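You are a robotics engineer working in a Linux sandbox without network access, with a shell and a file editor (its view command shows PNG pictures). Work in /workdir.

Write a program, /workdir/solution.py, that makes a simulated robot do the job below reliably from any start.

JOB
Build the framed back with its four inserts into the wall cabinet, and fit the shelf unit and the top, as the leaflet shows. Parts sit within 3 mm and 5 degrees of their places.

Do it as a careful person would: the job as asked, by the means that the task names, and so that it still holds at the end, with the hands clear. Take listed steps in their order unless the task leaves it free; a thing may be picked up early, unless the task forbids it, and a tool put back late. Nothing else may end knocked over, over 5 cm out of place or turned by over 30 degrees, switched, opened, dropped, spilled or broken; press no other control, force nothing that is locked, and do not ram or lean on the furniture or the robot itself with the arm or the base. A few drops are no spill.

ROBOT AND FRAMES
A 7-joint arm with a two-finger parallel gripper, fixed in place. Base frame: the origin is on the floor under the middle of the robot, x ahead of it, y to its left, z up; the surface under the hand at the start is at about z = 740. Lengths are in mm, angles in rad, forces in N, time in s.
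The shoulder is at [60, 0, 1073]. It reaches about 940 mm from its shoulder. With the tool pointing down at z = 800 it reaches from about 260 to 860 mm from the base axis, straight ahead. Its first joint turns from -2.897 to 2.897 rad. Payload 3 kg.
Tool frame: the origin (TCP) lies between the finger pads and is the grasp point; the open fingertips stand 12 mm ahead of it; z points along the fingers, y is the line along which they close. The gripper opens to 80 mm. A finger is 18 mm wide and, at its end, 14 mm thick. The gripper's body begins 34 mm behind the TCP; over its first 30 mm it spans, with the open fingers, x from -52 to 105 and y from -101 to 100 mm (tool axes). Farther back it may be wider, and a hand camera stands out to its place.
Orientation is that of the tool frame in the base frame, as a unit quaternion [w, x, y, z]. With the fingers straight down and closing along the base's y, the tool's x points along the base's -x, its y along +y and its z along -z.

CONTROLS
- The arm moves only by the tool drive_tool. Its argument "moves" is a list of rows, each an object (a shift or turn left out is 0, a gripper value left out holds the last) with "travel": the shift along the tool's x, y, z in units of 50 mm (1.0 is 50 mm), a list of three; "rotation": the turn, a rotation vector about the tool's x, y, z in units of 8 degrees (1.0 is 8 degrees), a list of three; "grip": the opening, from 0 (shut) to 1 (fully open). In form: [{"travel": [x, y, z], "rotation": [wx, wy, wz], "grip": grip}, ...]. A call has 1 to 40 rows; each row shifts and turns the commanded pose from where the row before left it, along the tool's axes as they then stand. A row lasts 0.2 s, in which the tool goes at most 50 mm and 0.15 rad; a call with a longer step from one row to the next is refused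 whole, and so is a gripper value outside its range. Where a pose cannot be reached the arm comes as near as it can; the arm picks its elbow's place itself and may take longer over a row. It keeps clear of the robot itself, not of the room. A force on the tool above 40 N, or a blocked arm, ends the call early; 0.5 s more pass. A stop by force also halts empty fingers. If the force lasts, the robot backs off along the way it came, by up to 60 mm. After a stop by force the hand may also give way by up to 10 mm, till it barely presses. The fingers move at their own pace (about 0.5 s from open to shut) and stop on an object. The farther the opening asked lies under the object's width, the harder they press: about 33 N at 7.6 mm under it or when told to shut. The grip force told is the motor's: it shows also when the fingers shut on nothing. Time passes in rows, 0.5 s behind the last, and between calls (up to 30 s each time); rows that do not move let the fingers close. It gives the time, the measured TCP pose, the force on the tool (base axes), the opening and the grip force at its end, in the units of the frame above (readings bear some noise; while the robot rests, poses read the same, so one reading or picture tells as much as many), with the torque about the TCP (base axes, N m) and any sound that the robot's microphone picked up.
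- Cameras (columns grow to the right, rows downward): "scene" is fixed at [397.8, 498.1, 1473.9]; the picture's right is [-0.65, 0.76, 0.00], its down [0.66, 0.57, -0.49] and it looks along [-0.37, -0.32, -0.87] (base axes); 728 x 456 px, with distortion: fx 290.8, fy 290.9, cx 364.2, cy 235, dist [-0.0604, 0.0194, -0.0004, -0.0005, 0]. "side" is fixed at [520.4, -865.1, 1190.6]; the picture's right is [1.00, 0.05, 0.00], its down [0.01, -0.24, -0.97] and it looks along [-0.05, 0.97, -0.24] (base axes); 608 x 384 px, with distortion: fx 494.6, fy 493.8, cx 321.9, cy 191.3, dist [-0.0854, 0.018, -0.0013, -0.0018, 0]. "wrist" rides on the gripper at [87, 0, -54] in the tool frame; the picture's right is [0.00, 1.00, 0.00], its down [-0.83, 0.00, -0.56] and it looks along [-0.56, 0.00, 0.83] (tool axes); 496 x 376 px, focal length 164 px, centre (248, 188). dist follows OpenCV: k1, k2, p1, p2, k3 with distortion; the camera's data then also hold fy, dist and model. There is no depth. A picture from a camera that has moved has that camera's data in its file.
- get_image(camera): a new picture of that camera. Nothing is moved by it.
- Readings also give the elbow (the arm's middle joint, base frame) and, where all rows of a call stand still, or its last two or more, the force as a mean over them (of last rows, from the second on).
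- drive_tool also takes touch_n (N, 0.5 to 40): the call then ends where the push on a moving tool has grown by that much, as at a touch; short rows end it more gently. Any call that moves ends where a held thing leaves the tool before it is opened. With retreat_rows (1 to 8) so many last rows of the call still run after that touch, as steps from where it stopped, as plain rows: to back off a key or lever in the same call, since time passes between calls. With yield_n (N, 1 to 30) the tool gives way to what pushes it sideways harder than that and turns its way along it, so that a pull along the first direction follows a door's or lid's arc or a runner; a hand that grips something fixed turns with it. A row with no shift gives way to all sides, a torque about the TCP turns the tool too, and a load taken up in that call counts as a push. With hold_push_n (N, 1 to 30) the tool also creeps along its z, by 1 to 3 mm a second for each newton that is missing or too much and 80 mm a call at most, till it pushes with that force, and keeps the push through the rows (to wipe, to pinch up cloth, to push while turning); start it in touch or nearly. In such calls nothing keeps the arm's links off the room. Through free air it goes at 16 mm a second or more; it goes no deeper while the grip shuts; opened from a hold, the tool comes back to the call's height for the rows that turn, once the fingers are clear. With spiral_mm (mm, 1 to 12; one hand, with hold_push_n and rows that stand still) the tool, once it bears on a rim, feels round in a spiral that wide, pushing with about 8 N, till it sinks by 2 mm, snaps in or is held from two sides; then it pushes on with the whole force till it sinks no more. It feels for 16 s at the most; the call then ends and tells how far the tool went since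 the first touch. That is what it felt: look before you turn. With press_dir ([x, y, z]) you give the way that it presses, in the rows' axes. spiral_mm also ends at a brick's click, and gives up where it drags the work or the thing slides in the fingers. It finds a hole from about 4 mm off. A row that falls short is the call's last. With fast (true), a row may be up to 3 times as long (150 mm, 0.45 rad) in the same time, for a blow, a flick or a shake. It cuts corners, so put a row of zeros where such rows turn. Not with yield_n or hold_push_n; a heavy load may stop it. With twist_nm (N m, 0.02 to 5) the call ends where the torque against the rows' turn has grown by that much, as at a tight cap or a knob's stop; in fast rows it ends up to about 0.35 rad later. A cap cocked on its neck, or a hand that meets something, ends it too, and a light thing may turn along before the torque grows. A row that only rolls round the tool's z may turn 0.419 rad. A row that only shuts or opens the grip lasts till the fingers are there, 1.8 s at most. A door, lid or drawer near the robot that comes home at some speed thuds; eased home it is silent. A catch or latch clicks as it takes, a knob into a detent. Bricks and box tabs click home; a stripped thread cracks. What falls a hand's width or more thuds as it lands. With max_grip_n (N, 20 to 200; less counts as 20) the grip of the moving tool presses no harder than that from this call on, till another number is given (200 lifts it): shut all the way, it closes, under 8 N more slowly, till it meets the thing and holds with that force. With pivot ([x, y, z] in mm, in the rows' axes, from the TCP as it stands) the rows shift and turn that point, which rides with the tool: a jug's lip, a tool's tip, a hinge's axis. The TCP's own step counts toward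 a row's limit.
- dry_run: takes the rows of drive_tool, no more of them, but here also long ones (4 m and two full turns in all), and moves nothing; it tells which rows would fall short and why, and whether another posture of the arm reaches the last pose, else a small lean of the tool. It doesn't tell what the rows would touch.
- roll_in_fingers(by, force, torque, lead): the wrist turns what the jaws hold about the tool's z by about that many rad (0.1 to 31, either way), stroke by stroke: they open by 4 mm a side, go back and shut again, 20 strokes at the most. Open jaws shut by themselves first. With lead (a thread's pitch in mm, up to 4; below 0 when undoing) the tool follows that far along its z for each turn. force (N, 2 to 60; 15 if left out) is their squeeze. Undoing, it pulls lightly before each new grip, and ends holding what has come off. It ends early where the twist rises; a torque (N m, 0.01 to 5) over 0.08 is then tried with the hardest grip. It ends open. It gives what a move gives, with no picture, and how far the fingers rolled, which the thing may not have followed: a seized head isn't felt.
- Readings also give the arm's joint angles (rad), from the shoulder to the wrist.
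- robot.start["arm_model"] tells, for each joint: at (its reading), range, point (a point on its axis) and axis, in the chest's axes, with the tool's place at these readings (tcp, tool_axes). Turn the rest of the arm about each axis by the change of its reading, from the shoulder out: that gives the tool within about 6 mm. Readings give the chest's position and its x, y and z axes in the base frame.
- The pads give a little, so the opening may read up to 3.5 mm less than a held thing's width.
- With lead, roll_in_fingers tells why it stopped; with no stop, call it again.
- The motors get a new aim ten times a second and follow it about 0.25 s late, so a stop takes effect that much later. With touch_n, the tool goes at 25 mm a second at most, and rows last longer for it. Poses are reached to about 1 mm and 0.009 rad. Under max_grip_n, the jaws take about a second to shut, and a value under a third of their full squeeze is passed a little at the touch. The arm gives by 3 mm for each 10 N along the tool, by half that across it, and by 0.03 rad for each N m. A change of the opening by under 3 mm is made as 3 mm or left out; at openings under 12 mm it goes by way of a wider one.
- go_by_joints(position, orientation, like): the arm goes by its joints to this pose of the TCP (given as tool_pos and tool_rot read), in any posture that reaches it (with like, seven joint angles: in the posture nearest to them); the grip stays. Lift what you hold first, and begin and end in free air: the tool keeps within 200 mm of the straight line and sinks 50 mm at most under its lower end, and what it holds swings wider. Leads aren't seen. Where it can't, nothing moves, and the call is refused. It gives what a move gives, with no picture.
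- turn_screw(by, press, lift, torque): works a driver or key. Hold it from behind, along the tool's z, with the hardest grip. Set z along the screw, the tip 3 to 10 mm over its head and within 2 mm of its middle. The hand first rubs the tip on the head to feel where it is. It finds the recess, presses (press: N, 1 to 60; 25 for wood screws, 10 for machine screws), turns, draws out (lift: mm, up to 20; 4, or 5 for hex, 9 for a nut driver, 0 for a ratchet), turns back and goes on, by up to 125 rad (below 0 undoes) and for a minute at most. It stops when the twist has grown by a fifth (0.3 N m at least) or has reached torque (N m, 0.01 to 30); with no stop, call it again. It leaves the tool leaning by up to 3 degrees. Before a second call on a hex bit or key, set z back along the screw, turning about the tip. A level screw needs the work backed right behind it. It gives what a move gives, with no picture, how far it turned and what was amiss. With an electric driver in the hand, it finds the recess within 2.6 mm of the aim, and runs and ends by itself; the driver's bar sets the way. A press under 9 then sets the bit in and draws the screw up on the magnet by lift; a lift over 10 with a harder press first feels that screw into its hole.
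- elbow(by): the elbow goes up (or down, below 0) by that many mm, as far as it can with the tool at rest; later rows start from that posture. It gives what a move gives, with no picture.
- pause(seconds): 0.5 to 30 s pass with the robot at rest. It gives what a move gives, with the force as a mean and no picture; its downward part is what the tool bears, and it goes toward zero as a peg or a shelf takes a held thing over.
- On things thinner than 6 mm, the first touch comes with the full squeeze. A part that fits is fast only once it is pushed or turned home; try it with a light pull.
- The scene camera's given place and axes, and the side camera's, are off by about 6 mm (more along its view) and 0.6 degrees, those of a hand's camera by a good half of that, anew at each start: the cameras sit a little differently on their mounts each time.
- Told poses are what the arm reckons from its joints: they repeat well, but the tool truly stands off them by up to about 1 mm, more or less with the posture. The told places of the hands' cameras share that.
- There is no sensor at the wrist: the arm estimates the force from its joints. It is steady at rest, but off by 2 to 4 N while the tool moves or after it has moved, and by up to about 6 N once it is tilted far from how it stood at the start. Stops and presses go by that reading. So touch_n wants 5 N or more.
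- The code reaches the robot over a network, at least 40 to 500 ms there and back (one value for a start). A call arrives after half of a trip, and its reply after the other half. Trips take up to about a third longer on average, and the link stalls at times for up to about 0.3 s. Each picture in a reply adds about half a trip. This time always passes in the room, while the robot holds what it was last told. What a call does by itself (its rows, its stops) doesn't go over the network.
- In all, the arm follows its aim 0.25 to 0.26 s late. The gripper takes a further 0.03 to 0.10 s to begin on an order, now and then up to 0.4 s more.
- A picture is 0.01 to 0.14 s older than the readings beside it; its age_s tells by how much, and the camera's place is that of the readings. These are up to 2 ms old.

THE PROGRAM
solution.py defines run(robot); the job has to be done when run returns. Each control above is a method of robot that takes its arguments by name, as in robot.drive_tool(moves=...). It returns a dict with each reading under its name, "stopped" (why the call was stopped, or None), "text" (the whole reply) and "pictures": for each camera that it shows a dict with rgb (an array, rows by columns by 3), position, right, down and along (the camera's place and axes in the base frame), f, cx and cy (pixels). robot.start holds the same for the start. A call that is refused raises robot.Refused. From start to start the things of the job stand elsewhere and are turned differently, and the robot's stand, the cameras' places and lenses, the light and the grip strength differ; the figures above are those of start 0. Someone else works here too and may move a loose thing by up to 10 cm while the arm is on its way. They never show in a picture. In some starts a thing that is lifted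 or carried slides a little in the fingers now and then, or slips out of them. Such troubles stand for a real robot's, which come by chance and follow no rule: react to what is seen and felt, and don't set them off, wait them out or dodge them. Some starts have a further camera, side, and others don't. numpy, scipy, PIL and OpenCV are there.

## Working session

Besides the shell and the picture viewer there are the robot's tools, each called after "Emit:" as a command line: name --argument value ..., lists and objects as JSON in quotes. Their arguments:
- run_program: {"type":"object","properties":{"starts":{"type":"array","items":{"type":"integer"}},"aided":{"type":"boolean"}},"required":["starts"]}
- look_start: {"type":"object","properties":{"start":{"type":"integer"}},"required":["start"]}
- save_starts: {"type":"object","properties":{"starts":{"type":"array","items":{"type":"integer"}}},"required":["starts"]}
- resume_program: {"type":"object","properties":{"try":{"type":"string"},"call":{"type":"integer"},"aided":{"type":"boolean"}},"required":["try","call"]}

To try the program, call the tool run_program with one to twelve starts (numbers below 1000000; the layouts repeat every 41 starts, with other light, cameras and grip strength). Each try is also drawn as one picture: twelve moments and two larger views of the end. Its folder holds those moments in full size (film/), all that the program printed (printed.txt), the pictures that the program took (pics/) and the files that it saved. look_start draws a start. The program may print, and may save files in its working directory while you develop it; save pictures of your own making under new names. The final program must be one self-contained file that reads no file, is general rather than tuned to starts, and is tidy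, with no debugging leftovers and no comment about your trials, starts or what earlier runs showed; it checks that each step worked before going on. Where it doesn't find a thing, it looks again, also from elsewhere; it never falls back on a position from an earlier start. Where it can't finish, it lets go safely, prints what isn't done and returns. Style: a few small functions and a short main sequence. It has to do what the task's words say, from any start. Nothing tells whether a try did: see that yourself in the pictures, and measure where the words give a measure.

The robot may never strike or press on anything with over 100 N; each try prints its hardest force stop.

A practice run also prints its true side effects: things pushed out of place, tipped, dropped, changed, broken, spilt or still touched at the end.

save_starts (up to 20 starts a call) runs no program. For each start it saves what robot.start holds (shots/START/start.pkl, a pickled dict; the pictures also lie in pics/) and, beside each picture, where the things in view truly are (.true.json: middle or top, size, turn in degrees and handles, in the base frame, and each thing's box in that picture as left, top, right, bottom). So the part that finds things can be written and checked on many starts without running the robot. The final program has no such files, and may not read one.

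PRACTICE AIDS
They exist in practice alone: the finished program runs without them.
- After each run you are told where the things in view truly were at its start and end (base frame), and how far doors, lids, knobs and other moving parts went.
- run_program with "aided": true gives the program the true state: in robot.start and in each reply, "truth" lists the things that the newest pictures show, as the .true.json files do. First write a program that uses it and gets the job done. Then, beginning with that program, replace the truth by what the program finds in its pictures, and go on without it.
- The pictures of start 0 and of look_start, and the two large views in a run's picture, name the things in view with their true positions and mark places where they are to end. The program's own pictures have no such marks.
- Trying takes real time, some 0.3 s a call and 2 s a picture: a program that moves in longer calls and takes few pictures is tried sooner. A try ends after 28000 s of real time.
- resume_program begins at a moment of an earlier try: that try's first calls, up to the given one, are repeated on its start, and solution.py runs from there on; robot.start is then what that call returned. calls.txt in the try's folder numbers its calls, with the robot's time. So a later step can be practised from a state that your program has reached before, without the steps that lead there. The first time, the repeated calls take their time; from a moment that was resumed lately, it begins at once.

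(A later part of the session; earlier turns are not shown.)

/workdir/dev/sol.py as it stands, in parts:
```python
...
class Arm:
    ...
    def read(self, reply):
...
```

Emit:
run_program --starts '[437,438,439,440,441,442,443,444,445,446,447,448]'

```text
start 437: the program ran to its end; ended at 1021 s after 662 calls; force stops 0; side effects: none; picture: runs/044_start437/film.png
truly, at the start (base frame, mm): 
truly, at the end (base frame, mm): wall cabinet carcass middle [473.0, 464.0, 847.0], turned -45.0 degrees; long rail middle [441.0, 432.0, 762.0], turned 135.0 degrees; long rail middle [441.0, 432.0, 936.0], turned -45.0 degrees; tenoned rail middle [441.0, 432.0, 849.0], turned 135.0 degrees; long stile middle [348.0, 526.0, 849.0], turned 135.0 degrees; short muntin middle [441.0, 432.0, 892.0], turned -45.0 degrees; long stile middle [534.0, 338.0, 849.0], turned -48.0 degrees; short muntin middle [441.0, 432.0, 806.0], turned -45.0 degrees; cherry insert middle [395.0, 479.0, 805.0], turned -45.0 degrees; cherry insert middle [487.0, 386.0, 805.0], turned 135.0 degrees; cherry insert middle [395.0, 478.0, 891.0], turned -45.0 degrees; cherry insert middle [487.0, 386.0, 891.0], turned -45.0 degrees; shelf unit middle [525.0, 421.0, 798.0], turned -45.0 degrees; cabinet top board middle [473.0, 464.0, 964.0], turned -45.0 degrees

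start 438: the program ran to its end; ended at 1100 s after 711 calls; force stops 0; side effects: none; picture: runs/044_start438/film.png
truly, at the start (base frame, mm): wall cabinet carcass middle [408.0, 393.0, 847.0], turned -47.0 degrees; long rail middle [288.0, 583.0, 755.0], turned 42.0 degrees; long rail middle [211.0, 635.0, 755.0], turned 49.0 degrees; tenoned rail middle [248.0, 603.0, 754.0], turned 44.0 degrees; long stile middle [154.0, 652.0, 828.0], turned 135.0 degrees; short muntin middle [78.0, 576.0, 785.0], turned -45.0 degrees; long stile middle [192.0, 690.0, 828.0], turned -45.0 degrees; short muntin middle [116.0, 614.0, 785.0], turned -45.0 degrees; cherry insert middle [624.0, 239.0, 777.0], turned -45.0 degrees; cherry insert middle [588.0, 204.0, 777.0], turned -45.0 degrees; cherry insert middle [553.0, 168.0, 777.0], turned -45.0 degrees; cherry insert middle [518.0, 133.0, 777.0], turned -45.0 degrees; shelf unit middle [700.0, 292.0, 788.0], turned -47.0 degrees; cabinet top board middle [630.0, 538.0, 759.0], turned -143.0 degrees
truly, at the end (base frame, mm): wall cabinet carcass middle [409.0, 393.0, 847.0], turned -47.0 degrees; long rail middle [375.0, 362.0, 762.0], turned -46.0 degrees; long rail middle [375.0, 362.0, 936.0], turned -46.0 degrees; tenoned rail middle [375.0, 362.0, 849.0], turned 134.0 degrees; long stile middle [284.0, 457.0, 849.0], turned 134.0 degrees; short muntin middle [375.0, 362.0, 892.0], turned -46.0 degrees; long stile middle [466.0, 266.0, 849.0], turned -48.0 degrees; short muntin middle [376.0, 362.0, 806.0], turned -46.0 degrees; cherry insert middle [330.0, 409.0, 805.0], turned -46.0 degrees; cherry insert middle [421.0, 314.0, 805.0], turned 133.0 degrees; cherry insert middle [330.0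, 409.0, 891.0], turned -46.0 degrees; cherry insert middle [420.0, 315.0, 891.0], turned -47.0 degrees; shelf unit middle [459.0, 349.0, 798.0], turned -47.0 degrees; cabinet top board middle [408.0, 394.0, 964.0], turned -47.0 degrees

start 439: the program ran to its end; ended at 1177 s after 683 calls; force stops 0; side effects: none; picture: runs/044_start439/film.png
truly, at the start (base frame, mm): 
truly, at the end (base frame, mm): wall cabinet carcass middle [506.0, 407.0, 847.0], turned -40.0 degrees; long rail middle [476.0, 372.0, 762.0], turned -40.0 degrees; long rail middle [476.0, 372.0, 936.0], turned -40.0 degrees; tenoned rail middle [477.0, 371.0, 849.0], turned 140.0 degrees; long stile middle [577.0, 286.0, 849.0], turned -41.0 degrees; short muntin middle [477.0, 372.0, 892.0], turned -40.0 degrees; long stile middle [376.0, 457.0, 849.0], turned 141.0 degrees; short muntin middle [477.0, 372.0, 806.0], turned -39.0 degrees; cherry insert middle [427.0, 414.0, 805.0], turned -40.0 degrees; cherry insert middle [526.0, 329.0, 805.0], turned -40.0 degrees; cherry insert middle [427.0, 414.0, 891.0], turned -40.0 degrees; cherry insert middle [526.0, 330.0, 891.0], turned 139.0 degrees; shelf unit middle [561.0, 368.0, 798.0], turned -40.0 degrees; cabinet top board middle [506.0, 407.0, 964.0], turned -40.0 degrees

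start 440: the program ran to its end; ended at 1363 s after 731 calls; force stops 0; side effects: none; picture: runs/044_start440/film.png
truly, at the start (base frame, mm): wall cabinet carcass middle [517.0, 371.0, 847.0], turned 138.0 degrees; long rail middle [401.0, 522.0, 755.0], turned 44.0 degrees; long rail middle [321.0, 576.0, 755.0], turned 48.0 degrees; tenoned rail middle [374.0, 565.0, 754.0], turned 43.0 degrees; long stile middle [260.0, 617.0, 828.0], turned 135.0 degrees; short muntin middle [184.0, 540.0, 785.0], turned -45.0 degrees; long stile middle [298.0, 655.0, 828.0], turned -45.0 degrees; short muntin middle [222.0, 578.0, 785.0], turned -45.0 degrees; cherry insert middle [730.0, 204.0, 777.0], turned -45.0 degrees; cherry insert middle [694.0, 168.0, 777.0], turned -45.0 degrees; cherry insert middle [659.0, 133.0, 777.0], turned -45.0 degrees; cherry insert middle [624.0, 98.0, 777.0], turned -45.0 degrees; shelf unit middle [816.0, 250.0, 788.0], turned -139.0 degrees; cabinet top board middle [653.0, 471.0, 759.0], turned -41.0 degrees
truly, at the end (base frame, mm): wall cabinet carcass middle [513.0, 374.0, 847.0], turned 140.0 degrees; long rail middle [543.0, 409.0, 762.0], turned 140.0 degrees; long rail middle [543.0, 409.0, 936.0], turned -40.0 degrees; tenoned rail middle [543.0, 409.0, 849.0], turned 140.0 degrees; long stile middle [644.0, 324.0, 849.0], turned -40.0 degrees; short muntin middle [543.0, 409.0, 892.0], turned 140.0 degrees; long stile middle [442.0, 494.0, 849.0], turned 139.0 degrees; short muntin middle [543.0, 409.0, 806.0], turned 141.0 degrees; cherry insert middle [593.0, 367.0, 805.0], turned 140.0 degrees; cherry insert middle [493.0, 451.0, 805.0], turned -40.0 degrees; cherry insert middle [593.0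, 367.0, 891.0], turned 140.0 degrees; cherry insert middle [494.0, 451.0, 891.0], turned -40.0 degrees; shelf unit middle [458.0, 412.0, 798.0], turned 140.0 degrees; cabinet top board middle [514.0, 374.0, 964.0], turned 140.0 degrees

start 441: the program ran to its end; ended at 1309 s after 871 calls; force stops 1, the hardest at 40 N; side effects: none; picture: runs/044_start441/film.png
truly, at the start (base frame, mm): wall cabinet carcass middle [384.0, 394.0, 847.0], turned -41.0 degrees; long rail middle [294.0, 584.0, 755.0], turned 41.0 degrees; long rail middle [206.0, 638.0, 755.0], turned 49.0 degrees; tenoned rail middle [234.0, 593.0, 754.0], turned 49.0 degrees; long stile middle [154.0, 652.0, 828.0], turned 135.0 degrees; short muntin middle [78.0, 576.0, 785.0], turned -45.0 degrees; long stile middle [192.0, 690.0, 828.0], turned -45.0 degrees; short muntin middle [116.0, 614.0, 785.0], turned -45.0 degrees; cherry insert middle [624.0, 239.0, 777.0], turned -45.0 degrees; cherry insert middle [588.0, 204.0, 777.0], turned -45.0 degrees; cherry insert middle [553.0, 168.0, 777.0], turned -45.0 degrees; cherry insert middle [518.0, 133.0, 777.0], turned -45.0 degrees; shelf unit middle [695.0, 303.0, 788.0], turned 98.0 degrees; cabinet top board middle [528.0, 513.0, 759.0], turned -45.0 degrees; scrap tray middle [670.0, 83.0, 751.0], turned -45.0 degrees
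truly, at the end (base frame, mm): wall cabinet carcass middle [384.0, 394.0, 847.0], turned -41.0 degrees; long rail middle [354.0, 359.0, 762.0], turned -41.0 degrees; long rail middle [355.0, 359.0, 936.0], turned 139.0 degrees; tenoned rail middle [355.0, 360.0, 849.0], turned 139.0 degrees; long stile middle [254.0, 446.0, 849.0], turned 141.0 degrees; short muntin middle [355.0, 360.0, 892.0], turned -41.0 degrees; long stile middle [454.0, 273.0, 849.0], turned -42.0 degrees; short muntin middle [354.0, 360.0, 806.0], turned -41.0 degrees; cherry insert middle [305.0, 403.0, 891.0], turned -41.0 degrees; cherry insert middle [405.0, 317.0, 891.0], turned 139.0 degrees; cherry insert middle [305.0, 402.0, 805.0], turned -41.0 degrees; cherry insert middle [404.0, 317.0, 805.0], turned 139.0 degrees; shelf unit middle [440.0, 355.0, 798.0], turned -41.0 degrees; cabinet top board middle [384.0, 395.0, 964.0], turned -41.0 degrees

start 442: the program ran to its end; ended at 1197 s after 676 calls; force stops 0; side effects: none; picture: runs/044_start442/film.png
truly, at the start (base frame, mm): wall cabinet carcass middle [259.0, 401.0, 847.0], turned -48.0 degrees; long rail middle [-33.0, 503.0, 755.0], turned 136.0 degrees; long rail middle [176.0, 606.0, 755.0], turned 45.0 degrees; tenoned rail middle [82.0, 619.0, 754.0], turned 35.0 degrees; long stile middle [13.0, 652.0, 828.0], turned 135.0 degrees; short muntin middle [-64.0, 576.0, 785.0], turned -45.0 degrees; long stile middle [51.0, 690.0, 828.0], turned -45.0 degrees; short muntin middle [-25.0, 614.0, 785.0], turned -45.0 degrees; cherry insert middle [482.0, 239.0, 777.0], turned -45.0 degrees; cherry insert middle [447.0, 204.0, 777.0], turned -45.0 degrees; cherry insert middle [412.0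, 168.0, 777.0], turned -45.0 degrees; cherry insert middle [376.0, 133.0, 777.0], turned -45.0 degrees; shelf unit middle [653.0, 387.0, 788.0], turned 73.0 degrees; cabinet top board middle [395.0, 507.0, 759.0], turned -39.0 degrees
truly, at the end (base frame, mm): wall cabinet carcass middle [259.0, 403.0, 847.0], turned -48.0 degrees; long rail middle [225.0, 372.0, 762.0], turned 132.0 degrees; long rail middle [225.0, 372.0, 936.0], turned -48.0 degrees; tenoned rail middle [225.0, 372.0, 849.0], turned -48.0 degrees; long stile middle [313.0, 274.0, 849.0], turned -49.0 degrees; short muntin middle [225.0, 372.0, 892.0], turned -49.0 degrees; long stile middle [136.0, 470.0, 849.0], turned 135.0 degrees; short muntin middle [225.0, 372.0, 806.0], turned -49.0 degrees; cherry insert middle [181.0, 421.0, 805.0], turned -48.0 degrees; cherry insert middle [268.0, 324.0, 805.0], turned 132.0 degrees; cherry insert middle [181.0, 420.0, 891.0], turned -48.0 degrees; cherry insert middle [268.0, 324.0, 891.0], turned 132.0 degrees; shelf unit middle [308.0, 357.0, 798.0], turned -48.0 degrees; cabinet top board middle [258.0, 403.0, 964.0], turned -48.0 degrees

start 443: the program ran to its end; ended at 1138 s after 760 calls; force stops 0; side effects: none; picture: runs/044_start443/film.png
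truly, at the start (base frame, mm): 
truly, at the end (base frame, mm): wall cabinet carcass middle [408.0, 351.0, 847.0], turned 109.0 degrees; long rail middle [451.0, 366.0, 762.0], turned 109.0 degrees; long rail middle [451.0, 366.0, 936.0], turned 109.0 degrees; tenoned rail middle [451.0, 366.0, 849.0], turned -71.0 degrees; long stile middle [495.0, 242.0, 849.0], turned -69.0 degrees; short muntin middle [451.0, 366.0, 892.0], turned -71.0 degrees; long stile middle [407.0, 491.0, 849.0], turned 108.0 degrees; short muntin middle [451.0, 366.0, 806.0], turned 109.0 degrees; cherry insert middle [429.0, 428.0, 805.0], turned -70.0 degrees; cherry insert middle [473.0, 305.0, 805.0], turned 109.0 degrees; cherry insert middle [430.0, 427.0, 891.0], turned -70.0 degrees; cherry insert middle [473.0, 304.0, 891.0], turned 109.0 degrees; shelf unit middle [380.0, 412.0, 798.0], turned 110.0 degrees; cabinet top board middle [408.0, 350.0, 964.0], turned 109.0 degrees

start 444: the program ran to its end; ended at 1065 s after 685 calls; force stops 0; side effects: none; picture: runs/044_start444/film.png
truly, at the start (base frame, mm): 
truly, at the end (base frame, mm): wall cabinet carcass middle [474.0, 321.0, 847.0], turned 141.0 degrees; long rail middle [503.0, 357.0, 762.0], turned -39.0 degrees; long rail middle [504.0, 357.0, 936.0], turned -39.0 degrees; tenoned rail middle [503.0, 357.0, 849.0], turned -39.0 degrees; long stile middle [606.0, 275.0, 849.0], turned -39.0 degrees; short muntin middle [503.0, 357.0, 892.0], turned 141.0 degrees; long stile middle [400.0, 440.0, 849.0], turned 141.0 degrees; short muntin middle [503.0, 357.0, 806.0], turned 141.0 degrees; cherry insert middle [452.0, 398.0, 805.0], turned -39.0 degrees; cherry insert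 middle [554.0, 316.0, 805.0], turned 141.0 degrees; cherry insert middle [554.0, 317.0, 891.0], turned 141.0 degrees; cherry insert middle [453.0, 398.0, 891.0], turned -38.0 degrees; shelf unit middle [418.0, 358.0, 798.0], turned 141.0 degrees; cabinet top board middle [475.0, 322.0, 964.0], turned 141.0 degrees

start 445: the program ran to its end; ended at 1696 s after 1124 calls; force stops 0; side effects: none; picture: runs/044_start445/film.png
truly, at the start (base frame, mm): wall cabinet carcass middle [541.0, 327.0, 847.0], turned -39.0 degrees; long rail middle [445.0, 531.0, 755.0], turned 43.0 degrees; long rail middle [370.0, 585.0, 755.0], turned 51.0 degrees; tenoned rail middle [445.0, 597.0, 754.0], turned 45.0 degrees; long stile middle [331.0, 617.0, 828.0], turned 135.0 degrees; short muntin middle [255.0, 540.0, 785.0], turned -45.0 degrees; long stile middle [369.0, 655.0, 828.0], turned -45.0 degrees; short muntin middle [293.0, 578.0, 785.0], turned -45.0 degrees; cherry insert middle [800.0, 204.0, 777.0], turned -45.0 degrees; cherry insert middle [765.0, 168.0, 777.0], turned -45.0 degrees; cherry insert middle [730.0, 133.0, 777.0], turned -45.0 degrees; cherry insert middle [694.0, 98.0, 777.0], turned -45.0 degrees; shelf unit middle [913.0, 233.0, 788.0], turned -80.0 degrees; cabinet top board middle [779.0, 529.0, 759.0], turned 174.0 degrees
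truly, at the end (base frame, mm): wall cabinet carcass middle [537.0, 323.0, 847.0], turned -36.0 degrees; long rail middle [510.0, 286.0, 762.0], turned 143.0 degrees; long rail middle [509.0, 286.0, 936.0], turned -36.0 degrees; tenoned rail middle [509.0, 287.0, 849.0], turned -36.0 degrees; long stile middle [616.0, 207.0, 849.0], turned -39.0 degrees; short muntin middle [510.0, 286.0, 892.0], turned -37.0 degrees; long stile middle [403.0, 364.0, 849.0], turned 145.0 degrees; short muntin middle [509.0, 286.0, 806.0], turned -37.0 degrees; cherry insert middle [457.0, 325.0, 805.0], turned 144.0 degrees; cherry insert middle [562.0, 247.0, 805.0], turned 144.0 degrees; cherry insert middle [457.0, 325.0, 891.0], turned -36.0 degrees; cherry insert middle [562.0, 248.0, 891.0], turned 144.0 degrees; shelf unit middle [594.0, 288.0, 798.0], turned -37.0 degrees; cabinet top board middle [537.0, 323.0, 964.0], turned -37.0 degrees

start 446: the program ran to its end; ended at 1118 s after 681 calls; force stops 0; side effects: none; picture: runs/044_start446/film.png
truly, at the start (base frame, mm): 
truly, at the end (base frame, mm): wall cabinet carcass middle [444.0, 433.0, 847.0], turned -42.0 degrees; long rail middle [413.0, 399.0, 762.0], turned -42.0 degrees; long rail middle [414.0, 399.0, 936.0], turned 138.0 degrees; tenoned rail middle [414.0, 399.0, 849.0], turned 138.0 degrees; long stile middle [512.0, 310.0, 849.0], turned -44.0 degrees; short muntin middle [414.0, 399.0, 892.0], turned -42.0 degrees; long stile middle [315.0, 487.0, 849.0], turned 139.0 degrees; short muntin middle [413.0, 399.0, 806.0], turned -42.0 degrees; cherry insert middle [365.0, 443.0, 805.0], turned -42.0 degrees; cherry insert middle [462.0, 356.0, 805.0], turned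 138.0 degrees; cherry insert middle [365.0, 442.0, 891.0], turned -42.0 degrees; cherry insert middle [462.0, 356.0, 891.0], turned 138.0 degrees; shelf unit middle [498.0, 392.0, 798.0], turned -42.0 degrees; cabinet top board middle [444.0, 433.0, 964.0], turned -42.0 degrees; split insert middle [813.0, 428.0, 742.0], turned -45.0 degrees

start 447: the program ran to its end; ended at 1016 s after 480 calls; force stops 0; side effects: none; picture: runs/044_start447/film.png
truly, at the start (base frame, mm): wall cabinet carcass middle [378.0, 381.0, 847.0], turned -103.0 degrees; long rail middle [452.0, 778.0, 755.0], turned -164.0 degrees; long rail middle [462.0, 633.0, 755.0], turned -2.0 degrees; tenoned rail middle [424.0, 581.0, 754.0], turned 3.0 degrees; long stile middle [420.0, 702.0, 828.0], turned 90.0 degrees; short muntin middle [312.0, 702.0, 785.0], turned -90.0 degrees; long stile middle [474.0, 702.0, 828.0], turned -90.0 degrees; short muntin middle [366.0, 702.0, 785.0], turned -90.0 degrees; cherry insert middle [460.0, 78.0, 777.0], turned -90.0 degrees; cherry insert middle [410.0, 78.0, 777.0], turned -90.0 degrees; cherry insert middle [360.0, 78.0, 777.0], turned -90.0 degrees; cherry insert middle [310.0, 78.0, 777.0], turned -90.0 degrees; shelf unit middle [564.0, 63.0, 788.0], turned -86.0 degrees; cabinet top board middle [597.0, 338.0, 759.0], turned -91.0 degrees; scrap tray middle [383.0, -65.0, 751.0], turned -90.0 degrees; split insert middle [678.0, 78.0, 742.0], turned -90.0 degrees
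truly, at the end (base frame, mm): wall cabinet carcass middle [372.0, 369.0, 847.0], turned -101.0 degrees; long rail middle [327.0, 378.0, 762.0], turned 79.0 degrees; long rail middle [490.0, 472.0, 755.0], turned 87.0 degrees; tenoned rail middle [353.0, 578.0, 754.0], turned 3.0 degrees; long stile middle [351.0, 508.0, 849.0], turned 78.0 degrees; short muntin middle [312.0, 702.0, 785.0], turned -90.0 degrees; long stile middle [302.0, 248.0, 849.0], turned -100.0 degrees; short muntin middle [327.0, 378.0, 806.0], turned -101.0 degrees; cherry insert middle [339.0, 443.0, 805.0], turned -101.0 degrees; cherry insert middle [410.0, 80.0, 783.0], turned -90.0 degrees; cherry insert middle [360.0, 78.0, 777.0], turned -90.0 degrees; cherry insert middle [310.0, 78.0, 777.0], turned -90.0 degrees; shelf unit middle [564.0, 63.0, 788.0], turned -86.0 degrees; cabinet top board middle [597.0, 338.0, 759.0], turned -91.0 degrees; scrap tray middle [383.0, -65.0, 751.0], turned -90.0 degrees; split insert middle [678.0, 78.0, 742.0], turned -90.0 degrees
Not done, as the place is out of reach. Still to fit: insert, middle rail, shelf unit, muntin, insert, insert, top rail, top.

start 448: the program ran to its end; ended at 1256 s after 715 calls; force stops 0; side effects: none; picture: runs/044_start448/film.png
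truly, at the start (base frame, mm): 
truly, at the end (base frame, mm): wall cabinet carcass middle [438.0, 294.0, 847.0], turned -44.0 degrees; long rail middle [406.0, 261.0, 762.0], turned -44.0 degrees; long rail middle [406.0, 261.0, 936.0], turned 136.0 degrees; tenoned rail middle [406.0, 261.0, 849.0], turned 136.0 degrees; long stile middle [501.0, 169.0, 849.0], turned -46.0 degrees; short muntin middle [406.0, 261.0, 892.0], turned -44.0 degrees; long stile middle [311.0, 353.0, 849.0], turned 138.0 degrees; short muntin middle [406.0, 261.0, 806.0], turned -44.0 degrees; cherry insert middle [359.0, 306.0, 805.0], turned -44.0 degrees; cherry insert middle [453.0, 215.0, 805.0], turned 136.0 degrees; cherry insert middle [359.0, 306.0, 891.0], turned -44.0 degrees; cherry insert middle [452.0, 216.0, 891.0], turned 136.0 degrees; shelf unit middle [491.0, 251.0, 798.0], turned -44.0 degrees; cabinet top board middle [437.0, 294.0, 964.0], turned -44.0 degrees; split insert middle [813.0, 287.0, 742.0], turned -45.0 degrees
```

View /workdir/runs/044_start447/film.png

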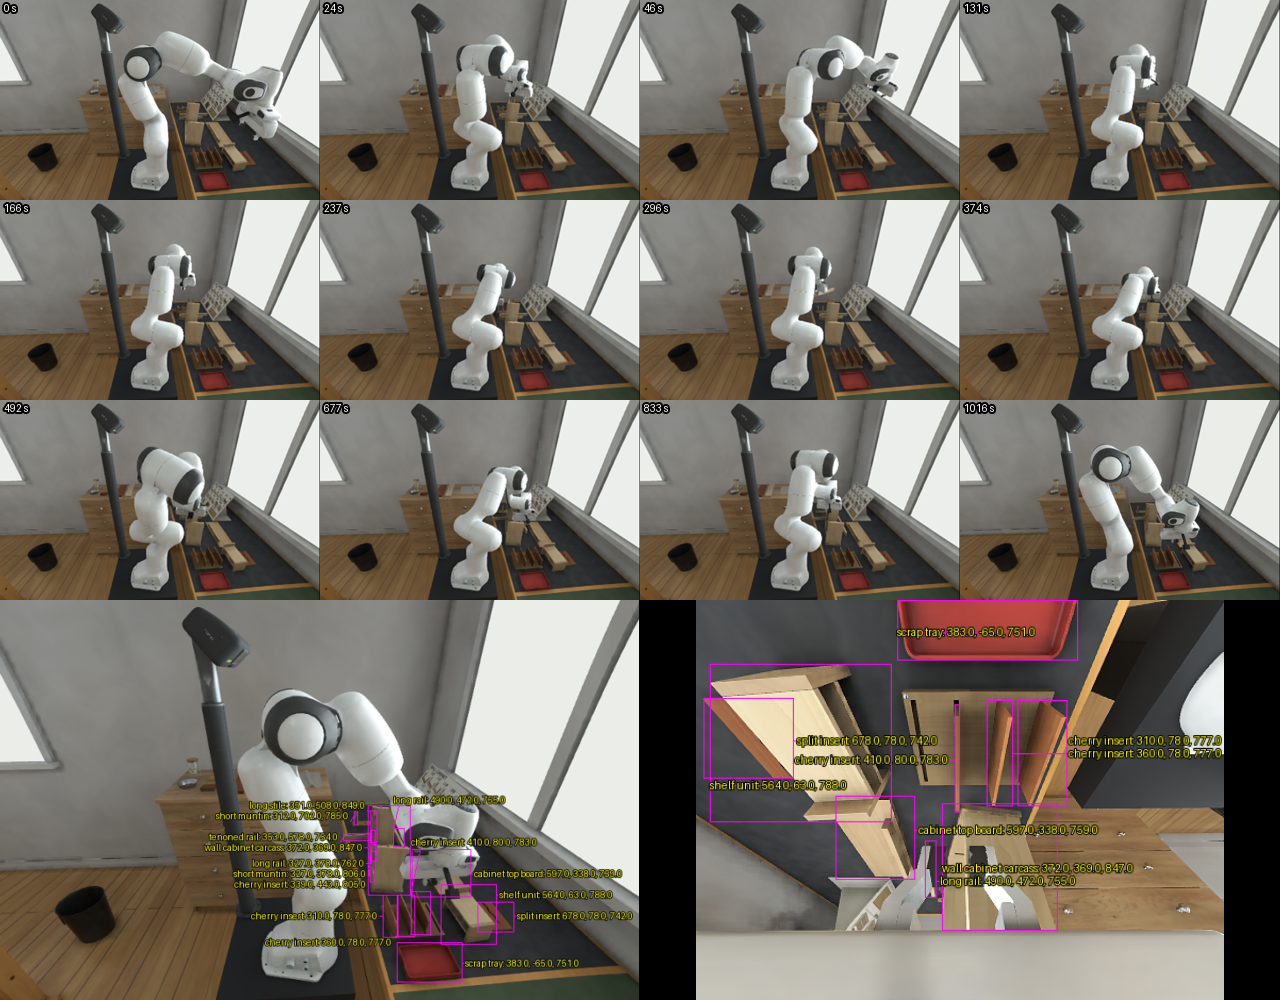

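```bash
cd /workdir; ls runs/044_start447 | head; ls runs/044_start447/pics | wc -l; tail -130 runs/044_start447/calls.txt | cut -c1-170
```

```text
calls.txt
film
film.png
pics
printed.txt
solution.py
190
351 802.8 s drive_tool
352 804.7 s go_by_joints
353 806.6 s go_by_joints
354 808.0 s pause
355 808.5 s get_image
356 809.8 s drive_tool
357 811.3 s pause
358 811.7 s get_image
359 816.2 s drive_tool
360 817.6 s pause
361 818.1 s get_image
362 819.7 s drive_tool
363 821.2 s pause
364 821.6 s get_image
365 824.5 s drive_tool
366 826.0 s drive_tool
367 827.8 s drive_tool
368 829.2 s pause
369 829.6 s get_image
370 833.2 s drive_tool
371 835.0 s drive_tool
372 836.6 s drive_tool
373 838.6 s drive_tool
374 840.0 s pause
375 840.5 s get_image
376 842.8 s drive_tool
377 844.2 s pause
378 844.6 s get_image
379 847.8 s drive_tool
380 849.4 s drive_tool
381 851.4 s drive_tool
382 852.8 s pause
383 853.3 s get_image
384 854.9 s drive_tool
385 856.7 s drive_tool
386 858.1 s drive_tool
387 859.3 s drive_tool
388 861.4 s go_by_joints
389 863.5 s go_by_joints
390 865.5 s go_by_joints
391 867.0 s pause
392 867.4 s get_image
393 869.3 s drive_tool
394 871.3 s go_by_joints
395 873.2 s go_by_joints
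396 874.6 s pause
397 875.0 s get_image
398 878.6 s drive_tool
399 880.0 s pause
400 880.4 s get_image
401 883.7 s drive_tool
402 885.0 s drive_tool
403 887.2 s drive_tool
404 888.6 s drive_tool
405 890.9 s drive_tool
406 893.0 s go_by_joints
407 895.2 s go_by_joints
408 897.3 s go_by_joints
409 898.8 s pause
410 899.2 s get_image
411 900.6 s drive_tool
412 902.0 s pause
413 902.4 s get_image
414 907.2 s drive_tool
415 908.7 s pause
416 909.1 s get_image
417 910.8 s drive_tool
418 912.2 s pause
419 912.7 s get_image
420 915.3 s drive_tool
421 916.9 s drive_tool
422 918.9 s drive_tool
423 920.3 s pause
424 920.8 s get_image
425 924.4 s drive_tool
426 926.3 s drive_tool
427 927.9 s drive_tool
428 929.6 s drive_tool
429 931.1 s pause
430 931.5 s get_image
431 933.7 s drive_tool
432 935.1 s pause
433 935.5 s get_image
434 937.2 s drive_tool
435 938.6 s drive_tool
436 940.1 s drive_tool
437 941.9 s drive_tool
438 943.3 s pause
439 943.7 s get_image
440 945.3 s drive_tool
441 946.9 s drive_tool
442 948.4 s drive_tool
443 950.4 s drive_tool
444 951.9 s pause
445 952.3 s get_image
446 953.9 s drive_tool
447 955.5 s drive_tool
448 957.0 s drive_tool
449 958.8 s drive_tool
450 960.2 s pause
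451 960.6 s get_image
452 962.2 s drive_tool
453 965.4 s drive_tool
454 966.5 s drive_tool
455 968.9 s go_by_joints
456 970.9 s go_by_joints
457 973.0 s go_by_joints
458 981.2 s drive_tool
459 982.6 s pause
460 983.1 s get_image
461 984.5 s drive_tool
462 985.9 s pause
463 986.4 s get_image
464 990.7 s drive_tool
465 992.2 s pause
466 992.6 s get_image
467 994.2 s drive_tool
468 995.7 s pause
469 996.1 s get_image
470 998.7 s drive_tool
471 1000.2 s drive_tool
472 1001.8 s drive_tool
473 1005.6 s drive_tool
474 1007.3 s drive_tool
475 1008.8 s pause
476 1009.2 s get_image
477 1011.0 s drive_tool
478 1012.8 s drive_tool
479 1014.1 s drive_tool
480 1016.1 s drive_tool
```

```bash
cd /workdir && ls runs/044_start447/pics | tail -40 | tr '\n' ' '; cat runs/044_start447/pics/$(ls runs/044_start447/pics | grep json | tail -1); python3 - <<'E'
import cv2,glob,numpy as np
fs=sorted(glob.glob('/workdir/runs/044_start447/pics/*wrist.*'))
fs=[f for f in fs if not f.endswith('json')][-18:]
ims=[]
for f in fs:
    im=cv2.imread(f)[:320]; cv2.putText(im,f.split('/')[-1][:8],(5,20),0,0.6,(0,255,255),2); ims.append(im)
while len(ims)%4: ims.append(0*ims[0])
cv2.imwrite('/workdir/tmp/a.png',np.vstack([np.hstack(ims[i:i+4]) for i in range(0,len(ims),4)]))
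E
```

```text
422_wrist.json 422_wrist.png 427_wrist.json 427_wrist.png 436_wrist.json 436_wrist.png 441_wrist.json 441_wrist.png 445_wrist.json 445_wrist.png 455_wrist.json 455_wrist.png 458_wrist.json 458_wrist.png 461_wrist.json 461_wrist.png 464_wrist.json 464_wrist.png 469_wrist.json 469_wrist.png 476_wrist.json 476_wrist.png 479_wrist.json 479_wrist.png 485_wrist.json 485_wrist.png 491_wrist.json 491_wrist.png 497_wrist.json 497_wrist.png 507_wrist.json 507_wrist.png 510_wrist.json 510_wrist.png 513_wrist.json 513_wrist.png 516_wrist.json 516_wrist.png 523_wrist.json 523_wrist.png {"position": [409.0, -28.1, 832.4], "right": [-1.0, -0.0015, 0.0027], "down": [0.0008, 0.7274, 0.6862], "along": [-0.003, 0.6862, -0.7274], "f": 164.0, "cx": 248.0, "cy": 188.0, "age_s": 0.09}
```

View /workdir/tmp/a.png

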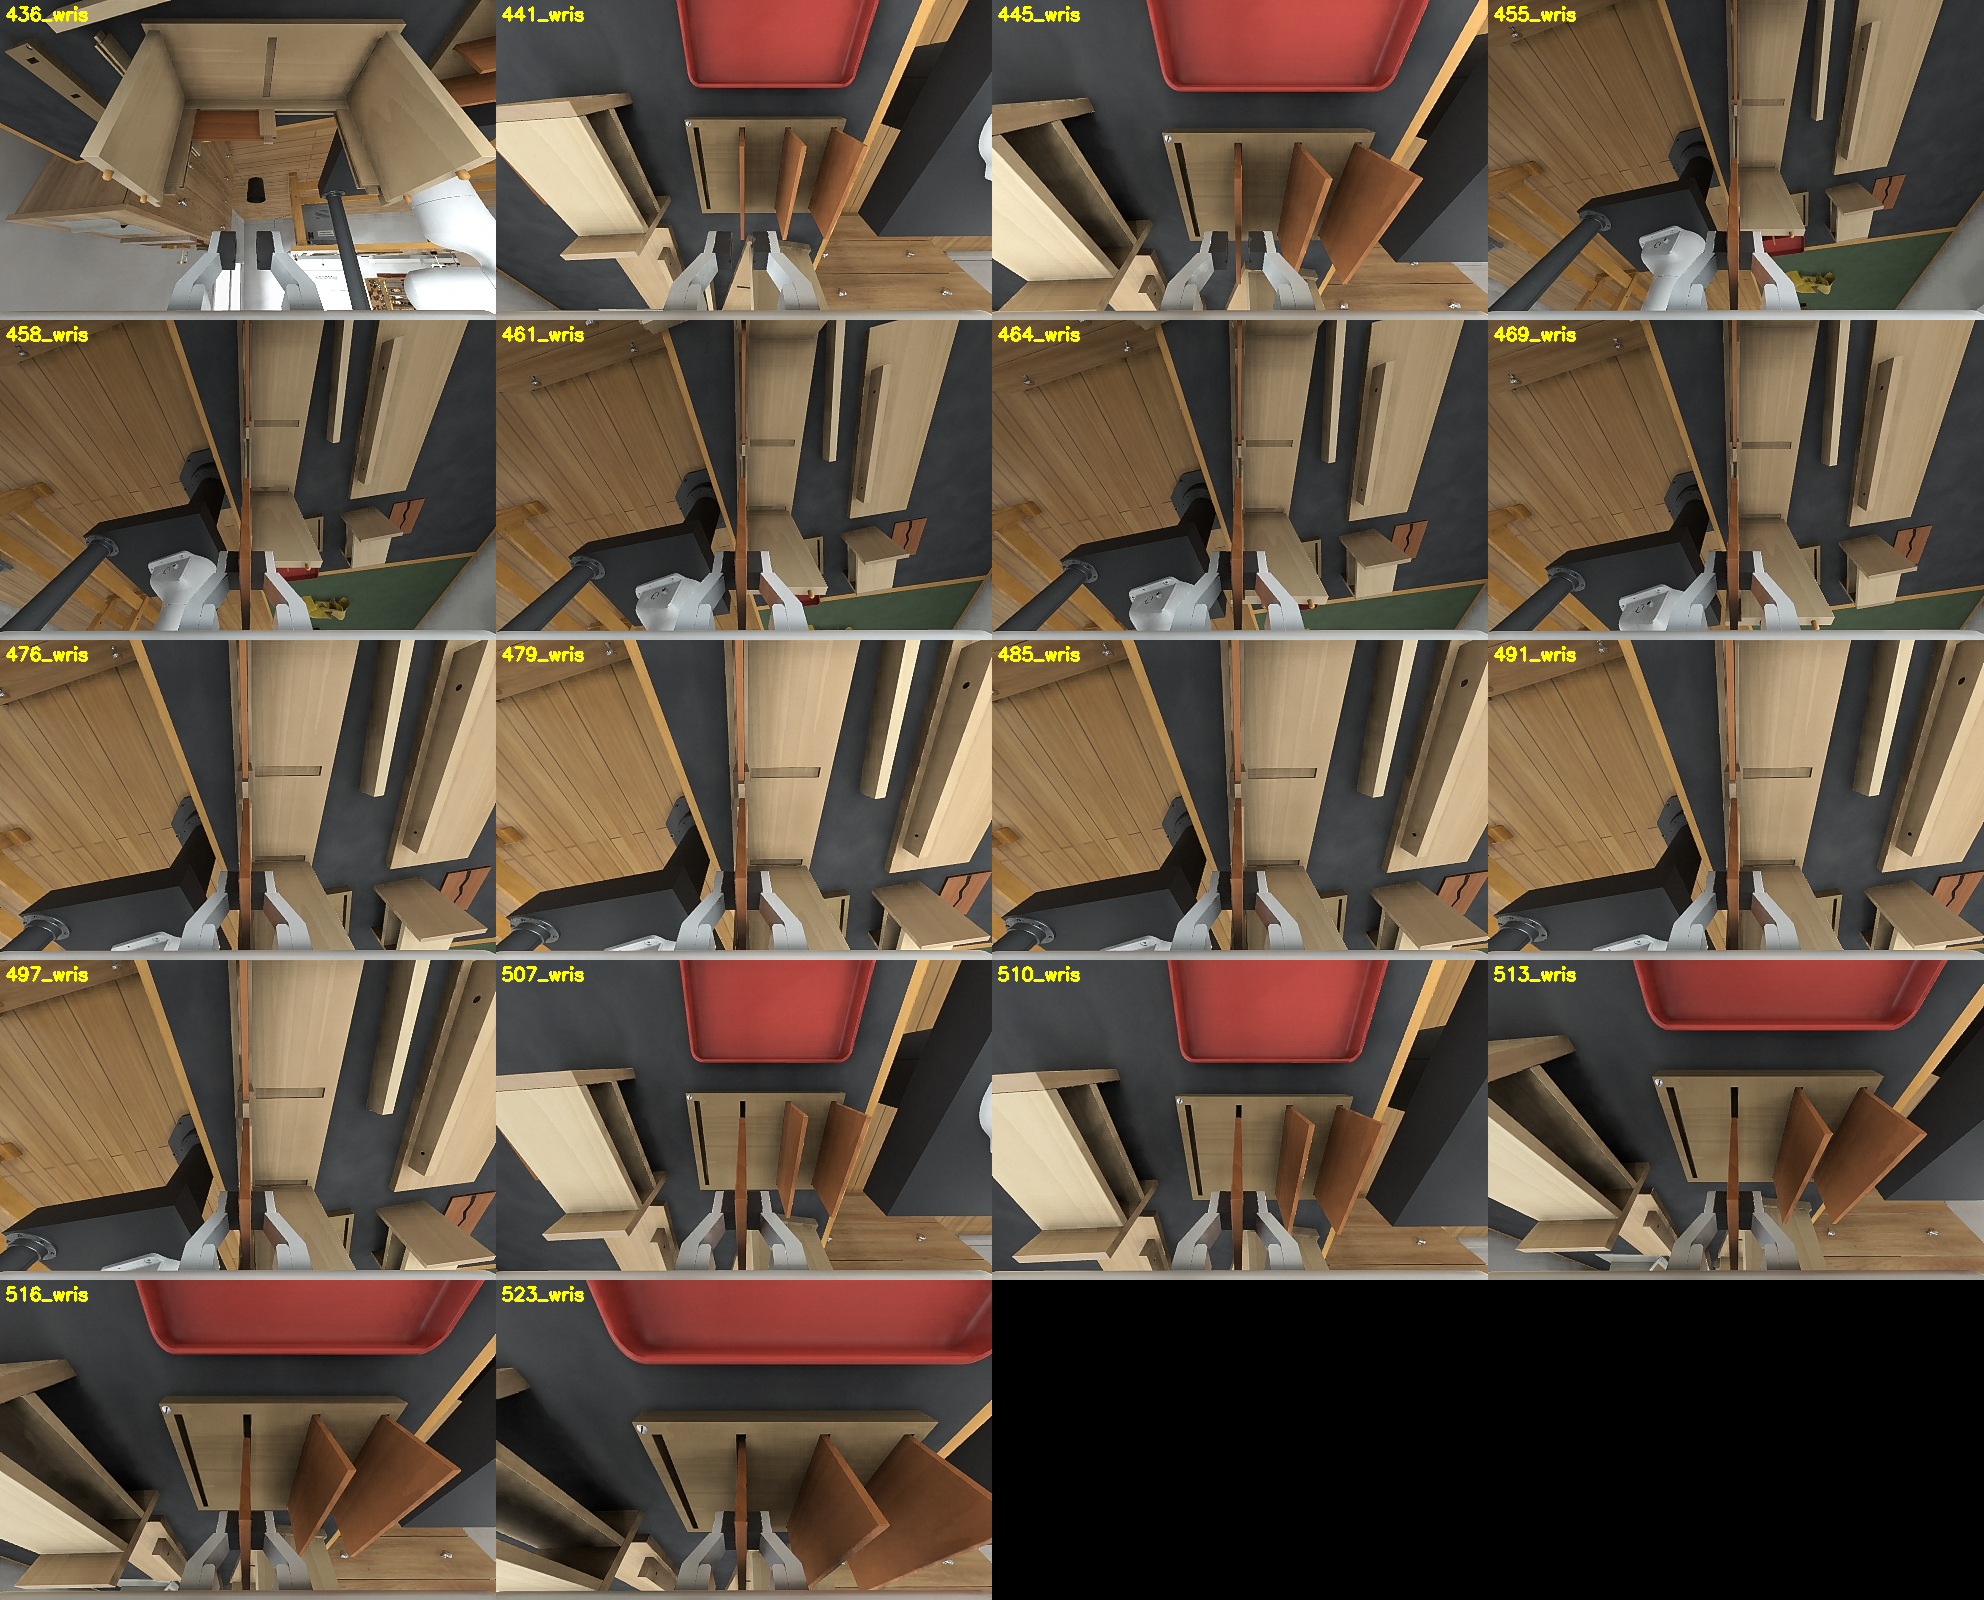

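```bash
cd /workdir && python3 - <<'E'
import glob,os,re,collections
T=collections.defaultdict(list)
for d in sorted(glob.glob('runs/0[34][0-9]_start*')):
    n,s=re.match(r'runs/(\d+)_start(\d+)',d).groups(); n=int(n); s=int(s)
    if n<34: continue
    f=d+'/log.txt'
    if os.path.exists(f):
        t=open(f).read(); r='fail' if 'Not done' in t or 'Traceback' in t else 'ok' if '! end' in t else '?'
        r+='*'*('practice drop' in t)
    else:
        t=open(d+'/printed.txt').read() if os.path.exists(d+'/printed.txt') else ''; r='fail' if 'Not done' in t else 'ok'
    T[s%41].append(f'{n}:{s}:{r}')
for k in range(41): print(k,' '.join(T[k]))
E
```

```text
0 42:410:fail*
1 42:411:ok*
2 42:412:ok*
3 36:290:fail 37:331:ok 42:413:ok*
4 34:250:fail 35:250:ok 36:291:ok 41:373:ok
5 42:415:ok*
6 42:416:ok*
7 34:253:ok 42:417:fail*
8 42:418:ok*
9 37:337:fail 41:378:ok
10 42:420:fail*
11 35:257:ok 42:421:fail*
12 36:299:ok 42:422:fail*
13 35:259:ok 41:382:ok
14 37:342:ok 42:424:fail*
15 43:425:fail*
16 43:426:ok*
17 37:345:ok 43:427:ok*
18 36:305:ok 43:428:fail*
19 41:388:ok 43:429:fail*
20 35:266:fail 36:307:ok 43:430:fail*
21 35:267:ok 43:431:fail*
22 35:268:ok 43:432:fail*
23 35:269:ok 43:433:ok*
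24 37:352:ok 41:393:ok 43:434:fail*
25 35:271:ok 43:435:fail*
26 35:272:fail 36:313:ok 43:436:ok*
27 37:355:fail 38:355:? 41:396:fail 44:437:ok
28 37:356:ok 44:438:ok
29 37:357:fail 39:357:fail 41:398:? 44:439:ok
30 35:276:ok 41:399:ok 44:440:ok
31 37:359:fail 40:359:? 41:400:ok 44:441:ok
32 35:278:fail 36:319:ok 44:442:ok
33 37:361:ok 41:402:ok 44:443:ok
34 36:321:ok 44:444:ok
35 35:281:ok 41:404:ok 44:445:ok
36 36:323:ok 44:446:ok
37 36:324:fail 37:365:fail 41:406:fail 44:447:fail
38 36:325:ok 44:448:ok
39 36:326:fail 37:367:ok
40 
```

```bash
cd /workdir && cat dev/t14.py; cat dev/rec.py
```

```text
from dv import *
import io,contextlib
SH={v:k for k,v in NAMES.items()}
def scene_of(st):
    sc=[Thing(SH[n],T) for n,T in pickle.load(open(f'/workdir/tmp/scene{st}.pkl','rb'))]
    for t in sc:
        if t.shape in FLAT:
            T=t.pose; t.carrier=[r for r in sc if r.shape is (INSERT_RACK if t.shape is INSERT else POST_RACK)][0]; t.pose=T
    return sc+[Thing(FURNITURE,first(POST_RACK,sc).pose)]
def fake_shift(arm,plan,scene):
    global out
    part,*plan=plan
    out+=' [%s%s%d,%d,%d%s]'%(part.name[0]+part.name[-1],'G' if plan[2] is None else 'D' if plan[2]<1 else 'C',*offset(part.pose,plan[1].pose)[[0,1,5]].round(),'r' if abs(plan[0].lean[1,2])>.01 else 'P' if not plan[0].width else ''); part.pose=plan[1].pose; return True
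sol.shift=fake_shift
if __name__=='__main__':
  for st in map(int,sys.argv[1:]):
    if not os.path.exists(f'/workdir/tmp/scene{st}.pkl'): continue
    scene=scene_of(st); out=f'{st:2d}:'; t0=time.time()
    for sh,seats in FRAME+FILLING:
      for _ in seats:
        fr=open_seats(sh,seats,scene)
        if len(riders(scene[0],scene))==3: make_room(None,FILLING,scene); out+=' |'
        part,h=choose_part(sh,fr,scene); o=without(part,scene); seat=fr[0]
        if not h and not part.carrier and (p:=choose_shift(part,fr,scene,scene)): fake_shift(None,p,scene); part,h=choose_part(sh,fr,scene)
        h=h or choose_hold(part,fr,o,28)
        if h: seat=h.seat; out+=' %2.0f%s'%(h.cost,'r' if abs(h.lean[1,2])>.01 else 'y' if h.lean[1,3] else '')
        else: out+=' ---'
        if h:
            (start,),*_=legs(seat); height=max(40,240-seat.place[2,3]-start[2])+20
            c,q=reach(seat.pose@h.grasp,height,h.width,o,np.inf,waypoint(seat,start)@h.grasp)
            out+='!!!' if q is None else '(%.0f)'%c if c>h.cost+6 else ''
        part.carrier,part.place=scene[0],seat.place
    print(out,'%.0fs'%(time.time()-t0),flush=True)
"""Dev wrapper: records every call and reply."""
import os; os.environ['OMP_NUM_THREADS']='1'
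import sys,pickle,time,traceback,numpy as np
np.set_printoptions(suppress=True,precision=2,linewidth=170)
class Rec:
    def __init__(s,robot):
        s.robot=robot; s.start=robot.start; s.Refused=robot.Refused; s.f=open('calls.pkl','wb'); s.n=0; s.t0=time.time(); s.wait=0
        pickle.dump(('start',{},dict(robot.start)),s.f)
    def __getattr__(s,name):
        def call(**kw):
            t=time.time(); s.n+=1
            try: r=getattr(s.robot,name)(**kw)
            except s.Refused as e:
                pickle.dump((name,kw,str(e)),s.f); print(f'  #{s.n} {name} REFUSED',e); raise
            s.wait+=time.time()-t
            pickle.dump((name,kw,dict(r)),s.f); s.f.flush()
            if name not in('get_image','pause'):
                print(f"""  #{s.n} {name[:5]} t={r.get('clock')} p={r.get('tool_pos')} F={r.get("wrist_force")} T={r.get("torque")} w={r.get('gripper_width')} {(r.get('stopped') or '')[:60]}""")
            elif name=='get_image': print(f'  #{s.n} picture')
            return r
        return call
def wrap(fn,robot):
    out=sys.stdout; sys.stdout=open('log.txt','w',buffering=1); r=Rec(robot)
    try: fn(r)
    except Exception: traceback.print_exc(file=sys.stdout); print(traceback.format_exc()[-300:],file=out)
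    print('real %.0f s, waiting %.0f s, %d calls'%(time.time()-r.t0,r.wait,r.n))
    sys.stdout=out
    print(''.join(l for l in open('log.txt') if l.startswith(('!','real','Not done')))[-600:])
def load(d):
    L=[]
    with open(d+'/calls.pkl','rb') as f:
        while True:
            try: L.append(pickle.load(f))
            except EOFError: return L
def save(robot,arm,scene,**extra):
    """state for resume_program, by call number"""
    idx=lambda c: None if c is None else 'arm' if c is arm else scene.index(c)
    one=lambda t: t and (t.name,t.place,idx(t.carrier))
    pickle.dump(dict(v=2,mount=arm.mount,aim=arm.aim,load=one(arm.load),home=one(arm.home),scene=[one(t) for t in scene],extra=extra),open(f'state{robot.n}.pkl','wb'))
    print('== state',robot.n)
def restore(arm,path):
    import sol
    SH={v:k for k,v in sol.NAMES.items()}
    S=pickle.load(open(path,'rb')); arm.mount[:]=S['mount']; arm.aim=S['aim']
    if 'v' not in S:
        scene=[sol.Thing(SH[n],T) for n,T,d in S['scene']]
        for t,(n,T,d) in zip(scene,S['scene']):
            if d.get('seat') is not None: t.carrier,t.place=scene[0],d['seat']
            elif t.shape in sol.FLAT:
                t.carrier=[r for r in scene if r.shape is (sol.INSERT_RACK if t.shape is sol.INSERT else sol.POST_RACK)][0]; t.pose=T
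                t.place=min((p for s,p in sol.CONTENTS[t.carrier.shape]),key=lambda p:np.linalg.norm((p-t.place)[:3,3]))
        return scene,S['extra']
    scene=[sol.Thing(SH[n],T) for n,T,c in S['scene']]
    car=lambda c: None if c is None else arm if c=='arm' else scene[c]
    for t,(n,T,c) in zip(scene,S['scene']): t.carrier=car(c)
    arm.load,arm.home=[x and sol.Thing(SH[x[0]],x[1],car(x[2])) for x in (S['load'],S['home'])]
    return scene,S['extra']
```

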